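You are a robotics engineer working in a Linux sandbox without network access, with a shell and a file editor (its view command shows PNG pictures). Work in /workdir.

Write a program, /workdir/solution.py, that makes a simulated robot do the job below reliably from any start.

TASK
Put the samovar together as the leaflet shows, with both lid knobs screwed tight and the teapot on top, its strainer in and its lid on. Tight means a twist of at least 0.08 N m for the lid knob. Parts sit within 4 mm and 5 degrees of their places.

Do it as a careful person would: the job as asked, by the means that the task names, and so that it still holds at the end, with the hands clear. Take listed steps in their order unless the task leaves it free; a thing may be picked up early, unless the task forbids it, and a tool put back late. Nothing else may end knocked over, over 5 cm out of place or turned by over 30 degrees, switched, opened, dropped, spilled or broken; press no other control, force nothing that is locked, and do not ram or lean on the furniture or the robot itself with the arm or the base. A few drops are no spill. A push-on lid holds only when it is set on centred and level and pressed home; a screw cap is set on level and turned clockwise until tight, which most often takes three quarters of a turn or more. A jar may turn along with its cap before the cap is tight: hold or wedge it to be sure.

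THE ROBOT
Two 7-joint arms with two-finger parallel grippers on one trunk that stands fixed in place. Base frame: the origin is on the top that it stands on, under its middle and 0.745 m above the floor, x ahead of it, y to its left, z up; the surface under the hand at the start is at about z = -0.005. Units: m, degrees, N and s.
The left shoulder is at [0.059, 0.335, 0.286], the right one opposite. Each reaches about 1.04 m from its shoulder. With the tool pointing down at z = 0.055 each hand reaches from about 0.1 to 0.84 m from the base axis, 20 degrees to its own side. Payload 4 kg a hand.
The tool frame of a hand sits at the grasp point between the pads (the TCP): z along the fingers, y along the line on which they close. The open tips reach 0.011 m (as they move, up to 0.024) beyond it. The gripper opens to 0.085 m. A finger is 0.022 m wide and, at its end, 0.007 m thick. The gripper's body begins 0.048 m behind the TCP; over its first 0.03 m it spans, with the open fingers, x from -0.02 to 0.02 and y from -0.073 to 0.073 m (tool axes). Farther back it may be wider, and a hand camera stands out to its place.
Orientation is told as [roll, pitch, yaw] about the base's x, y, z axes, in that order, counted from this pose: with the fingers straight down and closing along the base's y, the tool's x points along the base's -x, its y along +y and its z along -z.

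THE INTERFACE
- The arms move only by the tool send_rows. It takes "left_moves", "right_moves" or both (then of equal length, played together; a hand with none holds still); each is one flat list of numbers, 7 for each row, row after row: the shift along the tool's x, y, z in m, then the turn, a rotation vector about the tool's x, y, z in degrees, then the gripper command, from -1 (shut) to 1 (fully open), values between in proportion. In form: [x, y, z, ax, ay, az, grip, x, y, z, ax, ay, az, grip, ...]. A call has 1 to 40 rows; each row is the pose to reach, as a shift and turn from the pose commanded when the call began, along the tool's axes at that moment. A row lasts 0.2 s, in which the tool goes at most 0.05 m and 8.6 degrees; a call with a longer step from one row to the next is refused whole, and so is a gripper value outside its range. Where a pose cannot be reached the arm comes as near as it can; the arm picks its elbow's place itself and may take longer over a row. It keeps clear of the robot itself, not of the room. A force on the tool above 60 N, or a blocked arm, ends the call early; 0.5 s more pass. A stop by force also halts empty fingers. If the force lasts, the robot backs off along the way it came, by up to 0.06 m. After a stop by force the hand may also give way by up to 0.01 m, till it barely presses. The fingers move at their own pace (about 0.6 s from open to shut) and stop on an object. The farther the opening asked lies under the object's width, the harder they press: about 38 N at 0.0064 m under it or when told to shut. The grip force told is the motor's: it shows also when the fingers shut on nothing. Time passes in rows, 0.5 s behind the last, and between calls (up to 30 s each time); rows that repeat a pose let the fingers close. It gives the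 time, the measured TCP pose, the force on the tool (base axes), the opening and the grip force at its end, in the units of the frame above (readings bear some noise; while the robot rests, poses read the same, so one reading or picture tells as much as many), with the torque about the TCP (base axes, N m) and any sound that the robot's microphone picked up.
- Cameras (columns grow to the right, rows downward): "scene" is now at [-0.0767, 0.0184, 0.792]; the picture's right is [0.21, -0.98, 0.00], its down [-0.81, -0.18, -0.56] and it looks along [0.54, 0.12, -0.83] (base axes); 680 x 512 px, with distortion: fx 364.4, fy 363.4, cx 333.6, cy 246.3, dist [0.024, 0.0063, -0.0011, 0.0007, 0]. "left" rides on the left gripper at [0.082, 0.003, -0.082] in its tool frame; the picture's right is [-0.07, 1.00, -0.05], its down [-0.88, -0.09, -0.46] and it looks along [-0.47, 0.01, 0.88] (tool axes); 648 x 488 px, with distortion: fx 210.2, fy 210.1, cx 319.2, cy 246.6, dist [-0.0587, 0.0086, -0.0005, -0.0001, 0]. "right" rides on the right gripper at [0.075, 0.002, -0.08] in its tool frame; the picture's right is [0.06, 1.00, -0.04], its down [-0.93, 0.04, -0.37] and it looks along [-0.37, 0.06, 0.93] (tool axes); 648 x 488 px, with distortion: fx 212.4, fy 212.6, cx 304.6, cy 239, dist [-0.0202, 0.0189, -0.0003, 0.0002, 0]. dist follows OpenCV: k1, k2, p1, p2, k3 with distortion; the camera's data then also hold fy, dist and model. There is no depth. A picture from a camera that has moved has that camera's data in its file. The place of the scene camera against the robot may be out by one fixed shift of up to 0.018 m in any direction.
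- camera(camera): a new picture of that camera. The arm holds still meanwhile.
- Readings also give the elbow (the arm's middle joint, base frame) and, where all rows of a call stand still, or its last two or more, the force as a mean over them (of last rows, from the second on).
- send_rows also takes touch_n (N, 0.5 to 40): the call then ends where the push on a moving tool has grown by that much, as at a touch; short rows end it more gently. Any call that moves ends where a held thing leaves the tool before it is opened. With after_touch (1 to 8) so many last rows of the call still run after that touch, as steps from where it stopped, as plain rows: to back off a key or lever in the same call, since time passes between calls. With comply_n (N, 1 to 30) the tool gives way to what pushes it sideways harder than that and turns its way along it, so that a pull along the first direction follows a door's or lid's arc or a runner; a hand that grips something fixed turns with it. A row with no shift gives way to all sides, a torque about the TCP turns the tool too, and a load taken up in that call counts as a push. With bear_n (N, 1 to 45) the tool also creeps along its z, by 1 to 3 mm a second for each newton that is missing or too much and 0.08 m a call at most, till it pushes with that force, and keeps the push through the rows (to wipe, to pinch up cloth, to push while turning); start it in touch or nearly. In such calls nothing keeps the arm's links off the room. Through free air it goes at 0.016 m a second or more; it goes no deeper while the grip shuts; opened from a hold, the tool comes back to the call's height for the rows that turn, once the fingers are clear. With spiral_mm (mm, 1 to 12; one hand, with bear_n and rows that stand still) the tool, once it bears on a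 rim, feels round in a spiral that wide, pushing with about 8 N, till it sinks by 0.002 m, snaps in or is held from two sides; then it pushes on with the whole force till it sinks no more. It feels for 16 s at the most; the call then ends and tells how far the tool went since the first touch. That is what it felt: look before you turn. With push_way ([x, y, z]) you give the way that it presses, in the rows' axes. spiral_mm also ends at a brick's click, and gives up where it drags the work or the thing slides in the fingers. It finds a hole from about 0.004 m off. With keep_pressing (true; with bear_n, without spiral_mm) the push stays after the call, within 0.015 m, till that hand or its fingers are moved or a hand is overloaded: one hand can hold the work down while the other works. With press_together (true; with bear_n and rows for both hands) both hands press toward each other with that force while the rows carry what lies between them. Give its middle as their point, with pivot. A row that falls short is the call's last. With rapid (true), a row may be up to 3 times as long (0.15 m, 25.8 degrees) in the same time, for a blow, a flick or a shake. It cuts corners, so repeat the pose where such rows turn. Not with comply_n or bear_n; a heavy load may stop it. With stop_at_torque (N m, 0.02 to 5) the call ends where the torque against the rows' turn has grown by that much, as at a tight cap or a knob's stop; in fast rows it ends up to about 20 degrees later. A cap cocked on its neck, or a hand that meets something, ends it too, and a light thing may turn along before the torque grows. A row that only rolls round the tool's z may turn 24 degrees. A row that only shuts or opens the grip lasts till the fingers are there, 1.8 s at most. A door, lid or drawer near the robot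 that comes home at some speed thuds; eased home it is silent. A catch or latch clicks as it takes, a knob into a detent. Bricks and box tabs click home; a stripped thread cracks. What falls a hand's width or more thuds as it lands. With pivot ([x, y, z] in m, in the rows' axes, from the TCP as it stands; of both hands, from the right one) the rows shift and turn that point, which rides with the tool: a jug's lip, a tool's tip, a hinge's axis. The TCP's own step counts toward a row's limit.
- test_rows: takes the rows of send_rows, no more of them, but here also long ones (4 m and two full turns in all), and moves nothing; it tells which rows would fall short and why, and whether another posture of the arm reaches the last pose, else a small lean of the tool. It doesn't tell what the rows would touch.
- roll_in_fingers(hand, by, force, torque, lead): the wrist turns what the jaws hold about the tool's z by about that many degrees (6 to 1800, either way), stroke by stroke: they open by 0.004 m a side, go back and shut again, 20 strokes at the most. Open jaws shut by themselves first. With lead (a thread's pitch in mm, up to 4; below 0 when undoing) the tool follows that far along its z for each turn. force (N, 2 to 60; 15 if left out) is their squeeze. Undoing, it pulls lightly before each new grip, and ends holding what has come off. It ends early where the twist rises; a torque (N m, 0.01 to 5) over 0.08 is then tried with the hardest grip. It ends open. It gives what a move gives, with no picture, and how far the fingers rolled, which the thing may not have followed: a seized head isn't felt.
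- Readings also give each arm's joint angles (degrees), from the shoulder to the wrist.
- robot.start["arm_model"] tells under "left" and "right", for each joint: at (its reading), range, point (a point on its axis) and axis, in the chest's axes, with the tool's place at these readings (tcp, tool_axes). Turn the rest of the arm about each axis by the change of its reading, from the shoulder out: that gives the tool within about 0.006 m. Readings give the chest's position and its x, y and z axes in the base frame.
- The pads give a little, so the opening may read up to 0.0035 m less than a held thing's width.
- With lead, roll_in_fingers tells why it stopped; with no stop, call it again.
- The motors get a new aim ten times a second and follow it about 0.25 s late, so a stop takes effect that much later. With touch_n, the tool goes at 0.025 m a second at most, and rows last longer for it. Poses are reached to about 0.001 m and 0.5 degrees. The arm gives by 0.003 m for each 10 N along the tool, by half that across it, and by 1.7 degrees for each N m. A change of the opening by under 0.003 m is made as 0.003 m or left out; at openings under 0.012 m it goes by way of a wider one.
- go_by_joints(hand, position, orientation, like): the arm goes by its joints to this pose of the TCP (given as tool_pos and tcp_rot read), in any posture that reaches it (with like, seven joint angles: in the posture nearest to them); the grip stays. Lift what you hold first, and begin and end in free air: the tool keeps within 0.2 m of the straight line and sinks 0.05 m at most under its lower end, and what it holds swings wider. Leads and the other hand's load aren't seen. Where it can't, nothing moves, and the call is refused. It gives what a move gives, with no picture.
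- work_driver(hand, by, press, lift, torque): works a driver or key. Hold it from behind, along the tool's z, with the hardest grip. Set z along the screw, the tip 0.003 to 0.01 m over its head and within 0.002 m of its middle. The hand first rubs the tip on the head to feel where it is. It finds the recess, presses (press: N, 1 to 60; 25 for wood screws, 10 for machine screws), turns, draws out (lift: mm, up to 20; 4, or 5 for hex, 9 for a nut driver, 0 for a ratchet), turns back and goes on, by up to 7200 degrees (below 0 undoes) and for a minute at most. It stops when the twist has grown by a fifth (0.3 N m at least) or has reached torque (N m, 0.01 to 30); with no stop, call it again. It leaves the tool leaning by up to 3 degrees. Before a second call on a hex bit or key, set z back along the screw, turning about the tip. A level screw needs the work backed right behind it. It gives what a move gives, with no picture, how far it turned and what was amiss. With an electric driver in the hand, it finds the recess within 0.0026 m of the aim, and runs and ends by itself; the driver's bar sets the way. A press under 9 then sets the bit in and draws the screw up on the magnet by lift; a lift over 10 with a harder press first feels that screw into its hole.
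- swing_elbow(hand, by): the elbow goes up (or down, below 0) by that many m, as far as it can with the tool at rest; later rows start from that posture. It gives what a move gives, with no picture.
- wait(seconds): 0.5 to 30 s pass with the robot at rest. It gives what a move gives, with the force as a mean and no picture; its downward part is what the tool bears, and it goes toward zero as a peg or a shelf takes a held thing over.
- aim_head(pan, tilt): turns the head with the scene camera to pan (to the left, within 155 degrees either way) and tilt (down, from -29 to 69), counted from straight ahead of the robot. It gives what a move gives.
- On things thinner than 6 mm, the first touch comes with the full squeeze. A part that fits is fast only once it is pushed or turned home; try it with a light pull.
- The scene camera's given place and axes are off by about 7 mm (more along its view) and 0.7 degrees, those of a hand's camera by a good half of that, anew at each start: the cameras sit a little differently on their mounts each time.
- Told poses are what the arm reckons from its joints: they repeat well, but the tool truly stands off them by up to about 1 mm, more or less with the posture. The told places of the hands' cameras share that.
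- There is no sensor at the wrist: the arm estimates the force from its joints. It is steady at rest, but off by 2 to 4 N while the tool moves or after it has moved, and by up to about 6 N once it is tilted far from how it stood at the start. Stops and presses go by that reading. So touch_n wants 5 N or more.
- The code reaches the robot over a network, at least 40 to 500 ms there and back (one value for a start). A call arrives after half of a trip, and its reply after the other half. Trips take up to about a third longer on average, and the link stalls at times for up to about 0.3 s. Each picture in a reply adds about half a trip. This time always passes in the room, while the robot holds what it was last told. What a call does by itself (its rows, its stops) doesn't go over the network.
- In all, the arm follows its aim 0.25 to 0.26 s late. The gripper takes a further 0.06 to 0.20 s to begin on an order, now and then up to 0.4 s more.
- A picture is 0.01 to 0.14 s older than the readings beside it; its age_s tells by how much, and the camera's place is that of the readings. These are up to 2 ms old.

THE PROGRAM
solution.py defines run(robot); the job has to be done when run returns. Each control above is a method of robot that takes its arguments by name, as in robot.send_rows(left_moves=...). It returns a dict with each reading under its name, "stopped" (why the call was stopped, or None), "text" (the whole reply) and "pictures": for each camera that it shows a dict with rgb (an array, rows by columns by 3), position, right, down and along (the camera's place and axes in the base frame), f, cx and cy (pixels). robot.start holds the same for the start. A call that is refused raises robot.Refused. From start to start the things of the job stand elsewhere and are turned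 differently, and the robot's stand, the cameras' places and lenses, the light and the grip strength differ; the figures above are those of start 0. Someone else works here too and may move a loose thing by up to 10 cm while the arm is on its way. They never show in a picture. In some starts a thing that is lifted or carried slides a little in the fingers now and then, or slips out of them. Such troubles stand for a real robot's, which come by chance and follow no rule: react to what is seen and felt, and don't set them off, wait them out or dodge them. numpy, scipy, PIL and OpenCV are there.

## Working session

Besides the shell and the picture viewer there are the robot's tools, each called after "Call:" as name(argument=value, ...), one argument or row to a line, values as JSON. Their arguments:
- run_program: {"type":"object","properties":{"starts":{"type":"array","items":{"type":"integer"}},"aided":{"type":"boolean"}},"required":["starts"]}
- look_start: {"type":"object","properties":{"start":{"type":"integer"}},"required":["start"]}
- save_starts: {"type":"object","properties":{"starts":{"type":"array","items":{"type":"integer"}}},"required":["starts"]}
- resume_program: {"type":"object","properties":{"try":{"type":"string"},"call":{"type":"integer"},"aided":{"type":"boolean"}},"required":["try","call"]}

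Start 0 reads:
t: 0.0
left_tool_pos: [0.4161, 0.1961, 0.339]
left_tcp_rot: [0.0, 0.0, 0.0]
left_force: [0.0, 0.0, 0.0]
left_ft_torque: [0.0, 0.0, 0.0]
left_gripper_width: 0.0853
left_finger_force: 0.0
left_joint angles: [-9.4, 12.8, -37.5, 89.0, 7.8, 80.9, 151.3]
left_elbow: [0.1471, 0.3511, 0.6972]
right_tool_pos: [0.4293, -0.163, 0.3324]
right_tcp_rot: [0.0, 0.0, 0.0]
right_force: [0.0, 0.0, 0.0]
right_ft_torque: [0.0, 0.0, 0.0]
right_gripper_width: 0.0853
right_finger_force: 0.1
right_joint angles: [-5.1, 17.2, -39.9, 85.6, 11.1, 81.2, 144.8]
right_elbow: [0.179, -0.3481, 0.6889]
chest position: [-0.0, 0.0, 0.2857]
chest axes: [[1.0, -0.0002, 0.0], [0.0002, 1.0, 0.0], [0.0, 0.0, 1.0]]
head pan, tilt: [12.4, 56.3]
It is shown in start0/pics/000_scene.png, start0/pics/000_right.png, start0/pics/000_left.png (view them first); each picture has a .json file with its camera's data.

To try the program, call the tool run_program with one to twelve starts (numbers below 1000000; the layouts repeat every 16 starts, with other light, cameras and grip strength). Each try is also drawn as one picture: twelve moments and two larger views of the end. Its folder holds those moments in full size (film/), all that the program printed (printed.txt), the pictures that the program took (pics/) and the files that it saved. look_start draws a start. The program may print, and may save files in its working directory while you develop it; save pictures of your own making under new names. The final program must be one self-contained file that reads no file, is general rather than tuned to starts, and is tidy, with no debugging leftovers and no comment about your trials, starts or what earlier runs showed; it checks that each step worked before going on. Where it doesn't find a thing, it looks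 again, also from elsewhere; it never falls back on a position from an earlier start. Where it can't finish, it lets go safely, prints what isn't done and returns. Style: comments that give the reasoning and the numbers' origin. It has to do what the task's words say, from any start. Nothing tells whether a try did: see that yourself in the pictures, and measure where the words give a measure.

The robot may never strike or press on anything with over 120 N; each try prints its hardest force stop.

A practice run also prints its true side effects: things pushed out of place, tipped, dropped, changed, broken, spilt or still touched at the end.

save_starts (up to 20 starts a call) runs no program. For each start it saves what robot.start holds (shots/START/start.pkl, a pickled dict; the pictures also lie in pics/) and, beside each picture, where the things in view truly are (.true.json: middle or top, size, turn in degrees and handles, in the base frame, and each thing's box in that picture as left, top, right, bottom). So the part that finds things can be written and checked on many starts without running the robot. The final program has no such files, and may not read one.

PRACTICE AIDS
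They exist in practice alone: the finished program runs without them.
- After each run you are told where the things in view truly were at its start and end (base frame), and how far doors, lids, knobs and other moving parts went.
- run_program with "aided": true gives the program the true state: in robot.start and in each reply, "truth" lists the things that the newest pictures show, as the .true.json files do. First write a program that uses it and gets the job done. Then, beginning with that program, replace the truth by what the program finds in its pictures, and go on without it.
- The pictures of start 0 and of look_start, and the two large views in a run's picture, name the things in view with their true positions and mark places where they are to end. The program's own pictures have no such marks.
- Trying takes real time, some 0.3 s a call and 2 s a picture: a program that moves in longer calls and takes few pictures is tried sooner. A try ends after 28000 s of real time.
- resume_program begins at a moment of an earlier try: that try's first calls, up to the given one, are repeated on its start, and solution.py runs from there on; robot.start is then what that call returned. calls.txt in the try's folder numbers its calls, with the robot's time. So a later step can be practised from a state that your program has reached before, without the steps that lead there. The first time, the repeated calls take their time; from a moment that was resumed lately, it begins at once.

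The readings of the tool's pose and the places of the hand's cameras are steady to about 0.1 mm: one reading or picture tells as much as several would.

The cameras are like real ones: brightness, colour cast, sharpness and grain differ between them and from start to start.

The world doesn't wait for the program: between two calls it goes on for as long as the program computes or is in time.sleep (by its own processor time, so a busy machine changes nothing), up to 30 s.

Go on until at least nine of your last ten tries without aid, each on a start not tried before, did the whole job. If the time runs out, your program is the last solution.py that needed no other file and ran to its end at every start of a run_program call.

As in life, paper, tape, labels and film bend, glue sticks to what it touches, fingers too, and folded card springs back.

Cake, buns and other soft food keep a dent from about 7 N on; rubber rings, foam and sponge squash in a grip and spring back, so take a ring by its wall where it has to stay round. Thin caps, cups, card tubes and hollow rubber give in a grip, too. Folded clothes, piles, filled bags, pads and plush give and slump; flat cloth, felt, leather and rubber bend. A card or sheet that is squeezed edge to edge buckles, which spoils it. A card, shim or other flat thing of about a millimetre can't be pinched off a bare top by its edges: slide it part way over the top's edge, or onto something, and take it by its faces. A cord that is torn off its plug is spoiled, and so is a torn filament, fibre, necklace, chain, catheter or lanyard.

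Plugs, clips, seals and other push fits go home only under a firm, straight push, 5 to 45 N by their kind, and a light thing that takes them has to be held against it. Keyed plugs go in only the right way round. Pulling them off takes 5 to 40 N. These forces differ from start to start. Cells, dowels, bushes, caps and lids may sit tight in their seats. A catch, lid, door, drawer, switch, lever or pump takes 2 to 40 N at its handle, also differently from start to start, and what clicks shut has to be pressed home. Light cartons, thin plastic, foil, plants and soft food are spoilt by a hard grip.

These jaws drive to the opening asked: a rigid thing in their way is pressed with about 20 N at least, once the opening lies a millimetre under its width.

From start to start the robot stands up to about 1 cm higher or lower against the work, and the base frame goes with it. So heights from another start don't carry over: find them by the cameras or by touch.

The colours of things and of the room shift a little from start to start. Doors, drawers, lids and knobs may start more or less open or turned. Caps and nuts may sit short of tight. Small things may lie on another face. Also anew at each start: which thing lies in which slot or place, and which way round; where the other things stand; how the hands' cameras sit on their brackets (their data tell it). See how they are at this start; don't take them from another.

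```bash
cd /workdir && ls -laR . | head -50 && cat start0/pics/*.json && nproc && free -g && python3 -c "import cv2, scipy, numpy; print(cv2.__version__, scipy.__version__, numpy.__version__)"
```

```text
.:
total 16
drwxr-xr-x  4 agent agent 4096 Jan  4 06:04 .
drwxr-xr-x 22 root  root  4096 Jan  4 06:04 ..
drwxr-xr-x  2 agent agent 4096 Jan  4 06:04 pics
drwxr-xr-x  3 agent agent 4096 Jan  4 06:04 start0

./pics:
total 8
drwxr-xr-x 2 agent agent 4096 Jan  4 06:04 .
drwxr-xr-x 4 agent agent 4096 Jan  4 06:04 ..

./start0:
total 12
drwxr-xr-x 3 agent agent 4096 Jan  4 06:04 .
drwxr-xr-x 4 agent agent 4096 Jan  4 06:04 ..
drwxr-xr-x 2 agent agent 4096 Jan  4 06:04 pics

./start0/pics:
total 1524
drwxr-xr-x 2 agent agent   4096 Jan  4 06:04 .
drwxr-xr-x 3 agent agent   4096 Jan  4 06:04 ..
-rw-r--r-- 1 agent agent    275 Jan  1  1970 000_left.json
-rw-r--r-- 1 agent agent 523717 Jan  1  1970 000_left.png
-rw-r--r-- 1 agent agent    276 Jan  1  1970 000_right.json
-rw-r--r-- 1 agent agent 457997 Jan  1  1970 000_right.png
-rw-r--r-- 1 agent agent    274 Jan  1  1970 000_scene.json
-rw-r--r-- 1 agent agent 553016 Jan  1  1970 000_scene.png
{"position": [0.3336, 0.2012, 0.42], "right": [0.0703, 0.9961, 0.053], "down": [0.8817, -0.0869, 0.4637], "along": [0.4665, 0.0141, -0.8844], "f": 210.2, "cx": 319.2, "cy": 246.6, "fy": 210.1, "dist": [-0.0587, 0.0086, -0.0005, -0.0001, 0], "model": "radial", "age_s": 0.021}{"position": [0.3555, -0.161, 0.4116], "right": [-0.0624, 0.9972, 0.041], "down": [0.9273, 0.0427, 0.3719], "along": [0.3691, 0.0611, -0.9273], "f": 212.4, "cx": 304.6, "cy": 239.0, "fy": 212.6, "dist": [-0.0202, 0.0189, -0.0003, 0.0002, 0], "model": "radial", "age_s": 0.025}{"position": [-0.0767, 0.0184, 0.792], "right": [0.2148, -0.9767, 0.0], "down": [-0.8122, -0.1786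, -0.5554], "along": [0.5424, 0.1193, -0.8316], "f": 364.4, "cx": 333.6, "cy": 246.3, "fy": 363.4, "dist": [0.024, 0.0063, -0.0011, 0.0007, 0], "model": "radial", "age_s": 0.05}2
               total        used        free      shared  buff/cache   available
Mem:               3           0           3           0           0           3
Swap:              0           0           0
4.12.0 1.16.1 2.3.5
```

View /workdir/start0/pics/000_scene.png

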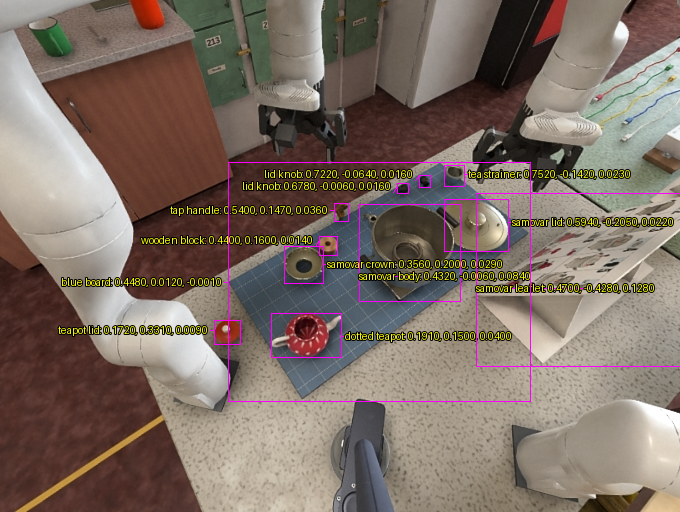

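View /workdir/start0/pics/000_right.png

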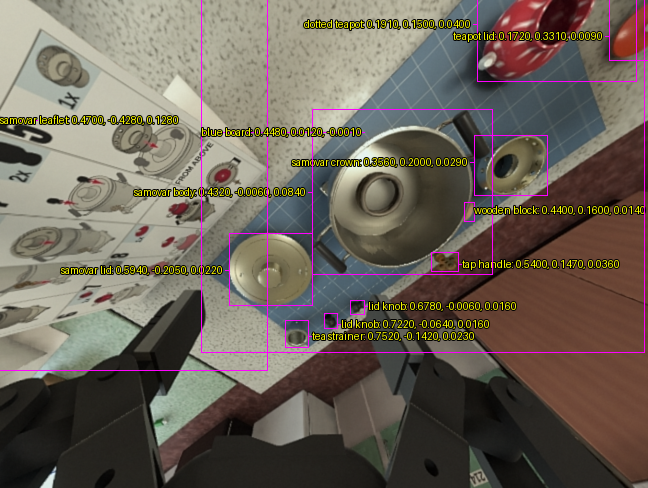

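View /workdir/start0/pics/000_left.png

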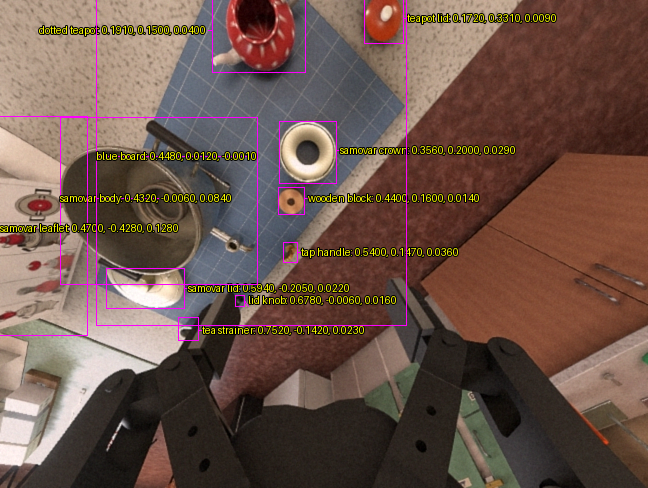

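Call:
save_starts(
  starts=[0,1,2,3,4,5,6,7,8,9,10,11,12,13,14,15],
)

```text
shots/0: start.pkl, pics/000_scene.true.json, pics/000_right.true.json, pics/000_left.true.json
shots/1: start.pkl, pics/000_scene.true.json, pics/000_right.true.json, pics/000_left.true.json
shots/2: start.pkl, pics/000_scene.true.json, pics/000_right.true.json, pics/000_left.true.json
shots/3: start.pkl, pics/000_scene.true.json, pics/000_right.true.json, pics/000_left.true.json
shots/4: start.pkl, pics/000_scene.true.json, pics/000_right.true.json, pics/000_left.true.json
shots/5: start.pkl, pics/000_scene.true.json, pics/000_right.true.json, pics/000_left.true.json
shots/6: start.pkl, pics/000_scene.true.json, pics/000_right.true.json, pics/000_left.true.json
shots/7: start.pkl, pics/000_scene.true.json, pics/000_right.true.json, pics/000_left.true.json
shots/8: start.pkl, pics/000_scene.true.json, pics/000_right.true.json, pics/000_left.true.json
shots/9: start.pkl, pics/000_scene.true.json, pics/000_right.true.json, pics/000_left.true.json
shots/10: start.pkl, pics/000_scene.true.json, pics/000_right.true.json, pics/000_left.true.json
shots/11: start.pkl, pics/000_scene.true.json, pics/000_right.true.json, pics/000_left.true.json
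shots/12: start.pkl, pics/000_scene.true.json, pics/000_right.true.json, pics/000_left.true.json
shots/13: start.pkl, pics/000_scene.true.json, pics/000_right.true.json, pics/000_left.true.json
shots/14: start.pkl, pics/000_scene.true.json, pics/000_right.true.json, pics/000_left.true.json
shots/15: start.pkl, pics/000_scene.true.json, pics/000_right.true.json, pics/000_left.true.json
```

```bash
cd /workdir && ls -R shots | head -30; cat shots/0/pics/*scene*.true.json; python3 -c "
import pickle
d=pickle.load(open('shots/0/start.pkl','rb'))
for k,v in d.items():
    if k=='pictures':
        for c,p in v.items(): print(c,{a:(b if a!='rgb' else b.shape) for a,b in p.items()})
    else: print(k,':',v)
"
```

```text
shots:
0
1
10
11
12
13
14
15
2
3
4
5
6
7
8
9

shots/0:
pics
start.pkl

shots/0/pics:
000_left.json
000_left.png
000_left.true.json
000_right.json
000_right.png
000_right.true.json
000_scene.json
{"time_s": 0.0, "things": [{"name": "tap handle", "centre": [0.54, 0.147, 0.036], "size": [0.038, 0.021, 0.064], "yaw": -46.0, "tilt": 0, "foot_top_z": [0.004, 0.068], "box": [334, 203, 348, 221]}, {"name": "samovar lid", "centre": [0.594, -0.205, 0.022], "size": [0.176, 0.176, 0.036], "yaw": -84.0, "tilt": 0, "foot_top_z": [0.004, 0.04], "box": [444, 199, 508, 251]}, {"name": "samovar crown", "centre": [0.356, 0.2, 0.029], "size": [0.094, 0.094, 0.05], "yaw": 123.0, "tilt": 0, "foot_top_z": [0.004, 0.054], "box": [284, 246, 323, 283]}, {"name": "dotted teapot", "centre": [0.191, 0.15, 0.04], "size": [0.156, 0.091, 0.072], "yaw": -58.0, "tilt": 0, "foot_top_z": [0.004, 0.076], "box": [271, 313, 341, 357]}, {"name": "tea strainer", "centre": [0.752, -0.142, 0.023], "size": [0.055, 0.053, 0.039], "yaw": -84.0, "tilt": 0, "foot_top_z": [0.004, 0.043], "box": [444, 165, 464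, 186]}, {"name": "teapot lid", "centre": [0.172, 0.331, 0.009], "size": [0.056, 0.056, 0.029], "yaw": 66.0, "tilt": 0, "foot_top_z": [-0.005, 0.024], "box": [214, 320, 240, 344]}, {"name": "lid knob", "centre": [0.678, -0.006, 0.016], "size": [0.025, 0.025, 0.03], "yaw": 121.0, "tilt": 90, "foot_top_z": [0.004, 0.029], "box": [397, 183, 408, 193]}, {"name": "lid knob", "centre": [0.722, -0.064, 0.016], "size": [0.025, 0.025, 0.03], "yaw": -151.0, "tilt": 90, "foot_top_z": [0.004, 0.029], "box": [419, 175, 430, 187]}, {"name": "samovar body", "centre": [0.432, -0.006, 0.084], "size": [0.24, 0.243, 0.16], "yaw": 138.0, "tilt": 0, "foot_top_z": [0.004, 0.164], "box": [359, 204, 460, 301]}, {"name": "wooden block", "centre": [0.44, 0.16, 0.014], "size": [0.05, 0.05, 0.02], "yaw": -132.0, "tilt": 0, "foot_top_z": [0.004, 0.024], "box": [319, 236, 337, 255]}, {"name": "samovar leaflet", "centre": [0.47, -0.428, 0.128], "size": [0.42, 0.193, 0.265], "yaw": 136.0, "tilt": 0, "foot_top_z": [-0.005, 0.26], "box": [476, 193, 696, 366]}, {"name": "blue board", "centre": [0.448, 0.012, -0.001], "size": [0.72, 0.33, 0.009], "yaw": 138.0, "tilt": 0, "foot_top_z": [-0.005, 0.004], "box": [228, 162, 530, 401]}]}stopped : None
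text : t: 0.0
left_tool_pos: [0.4161, 0.1961, 0.339]
left_tcp_rot: [0.0, 0.0, 0.0]
left_force: [0.0, 0.0, 0.0]
left_ft_torque: [0.0, 0.0, 0.0]
left_gripper_width: 0.0853
left_finger_force: 0.0
left_joint angles: [-9.4, 12.8, -37.5, 89.0, 7.8, 80.9, 151.3]
left_elbow: [0.1471, 0.3511, 0.6972]
right_tool_pos: [0.4293, -0.163, 0.3324]
right_tcp_rot: [0.0, 0.0, 0.0]
right_force: [0.0, 0.0, 0.0]
right_ft_torque: [0.0, 0.0, 0.0]
right_gripper_width: 0.0853
right_finger_force: 0.1
right_joint angles: [-5.1, 17.2, -39.9, 85.6, 11.1, 81.2, 144.8]
right_elbow: [0.179, -0.3481, 0.6889]
chest position: [-0.0, 0.0, 0.2857]
chest axes: [[1.0, -0.0002, 0.0], [0.0002, 1.0, 0.0], [0.0, 0.0, 1.0]]
head pan, tilt: [12.4, 56.3]
t : 0.0
left_tool_pos : [0.4161, 0.1961, 0.339]
left_tcp_rot : [0.0, 0.0, 0.0]
left_force : [0.0, 0.0, 0.0]
left_ft_torque : [0.0, 0.0, 0.0]
left_gripper_width : 0.0853
left_finger_force : 0.0
left_joint angles : [-9.4, 12.8, -37.5, 89.0, 7.8, 80.9, 151.3]
left_elbow : [0.1471, 0.3511, 0.6972]
right_tool_pos : [0.4293, -0.163, 0.3324]
right_tcp_rot : [0.0, 0.0, 0.0]
right_force : [0.0, 0.0, 0.0]
right_ft_torque : [0.0, 0.0, 0.0]
right_gripper_width : 0.0853
right_finger_force : 0.1
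right_joint angles : [-5.1, 17.2, -39.9, 85.6, 11.1, 81.2, 144.8]
right_elbow : [0.179, -0.3481, 0.6889]
chest position : [-0.0, 0.0, 0.2857]
chest axes : [[1.0, -0.0002, 0.0], [0.0002, 1.0, 0.0], [0.0, 0.0, 1.0]]
head pan, tilt : [12.4, 56.3]
scene {'position': array([-0.0767,  0.0184,  0.792 ]), 'right': array([ 0.2148, -0.9767,  0.    ]), 'down': array([-0.8122, -0.1786, -0.5554]), 'along': array([ 0.5424,  0.1193, -0.8316]), 'f': 364.4, 'cx': 333.6, 'cy': 246.3, 'fy': 363.4, 'dist': array([ 0.024 ,  0.0063, -0.0011,  0.0007,  0.    ]), 'model': 'radial', 'age_s': 0.05, 'rgb': (512, 680, 3)}
right {'position': array([ 0.3555, -0.161 ,  0.4116]), 'right': array([-0.0624,  0.9972,  0.041 ]), 'down': array([0.9273, 0.0427, 0.3719]), 'along': array([ 0.3691,  0.0611, -0.9273]), 'f': 212.4, 'cx': 304.6, 'cy': 239.0, 'fy': 212.6, 'dist': array([-0.0202,  0.0189, -0.0003,  0.0002,  0.    ]), 'model': 'radial', 'age_s': 0.025, 'rgb': (488, 648, 3)}
left {'position': array([0.3336, 0.2012, 0.42  ]), 'right': array([0.0703, 0.9961, 0.053 ]), 'down': array([ 0.8817, -0.0869,  0.4637]), 'along': array([ 0.4665,  0.0141, -0.8844]), 'f': 210.2, 'cx': 319.2, 'cy': 246.6, 'fy': 210.1, 'dist': array([-0.0587,  0.0086, -0.0005, -0.0001,  0.    ]), 'model': 'radial', 'age_s': 0.021, 'rgb': (488, 648, 3)}
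arm_model : {'left': {'at': [-9.41, 12.75, -37.53, 88.97, 7.8, 80.91, 151.32], 'range': [[-175.0, 175.0], [-126.0, 126.0], [-175.0, 175.0], [2.0, 145.0], [-175.0, 175.0], [-117.0, 117.0], [-175.0, 175.0]], 'point': [[0.06, 0.33, -0.1283], [0.0591, 0.3353, 0.0], [0.1039, 0.3492, 0.2052], [0.1468, 0.3512, 0.4113], [0.3245, 0.2468, 0.3793], [0.4162, 0.1965, 0.3626], [0.4161, 0.1963, 0.1952]], 'axis': [[0.0, 0.0, -1.0], [-0.1635, 0.9865, 0.0], [0.2178, 0.0361, 0.9753], [0.4564, 0.8796, -0.1345], [0.8665, -0.4737, -0.1575], [0.4796, 0.8775, -0.0004], [0.0002, -0.0006, -1.0]], 'slides': [False, False, False, False, False, False, False], 'tcp': [0.4162, 0.1962, 0.0531], 'tool_axes': [[-1.0, -0.0004, -0.0002], [-0.0004, 1.0, -0.0006], [0.0002, -0.0006, -1.0]]}, 'right': {'at': [-5.12, 17.21, -39.9, 85.65, 11.07, 81.17, 144.81], 'range': [[-175.0, 175.0], [-126.0, 126.0], [-175.0, 175.0], [2.0, 145.0], [-175.0, 175.0], [-117.0, 117.0], [-175.0, 175.0]], 'point': [[0.06, -0.33, -0.1283], [0.0595, -0.3354, 0.0], [0.1209, -0.3473, 0.201], [0.1795, -0.3476, 0.4032], [0.3443, -0.2236, 0.3723], [0.4297, -0.1631, 0.356], [0.4296, -0.163, 0.1886]], 'axis': [[0.0, 0.0, 1.0], [0.0893, 0.996, 0.0], [-0.2947, 0.0264, -0.9552], [-0.5417, 0.8189, 0.1898], [-0.8073, -0.5697, 0.1538], [-0.5766, 0.8171, 0.0001], [0.0003, 0.0001, 1.0]], 'slides': [False, False, False, False, False, False, False], 'tcp': [0.4295, -0.163, 0.0465], 'tool_axes': [[-1.0, -0.0003, 0.0003], [-0.0003, 1.0, -0.0001], [-0.0003, -0.0001, -1.0]]}}
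```

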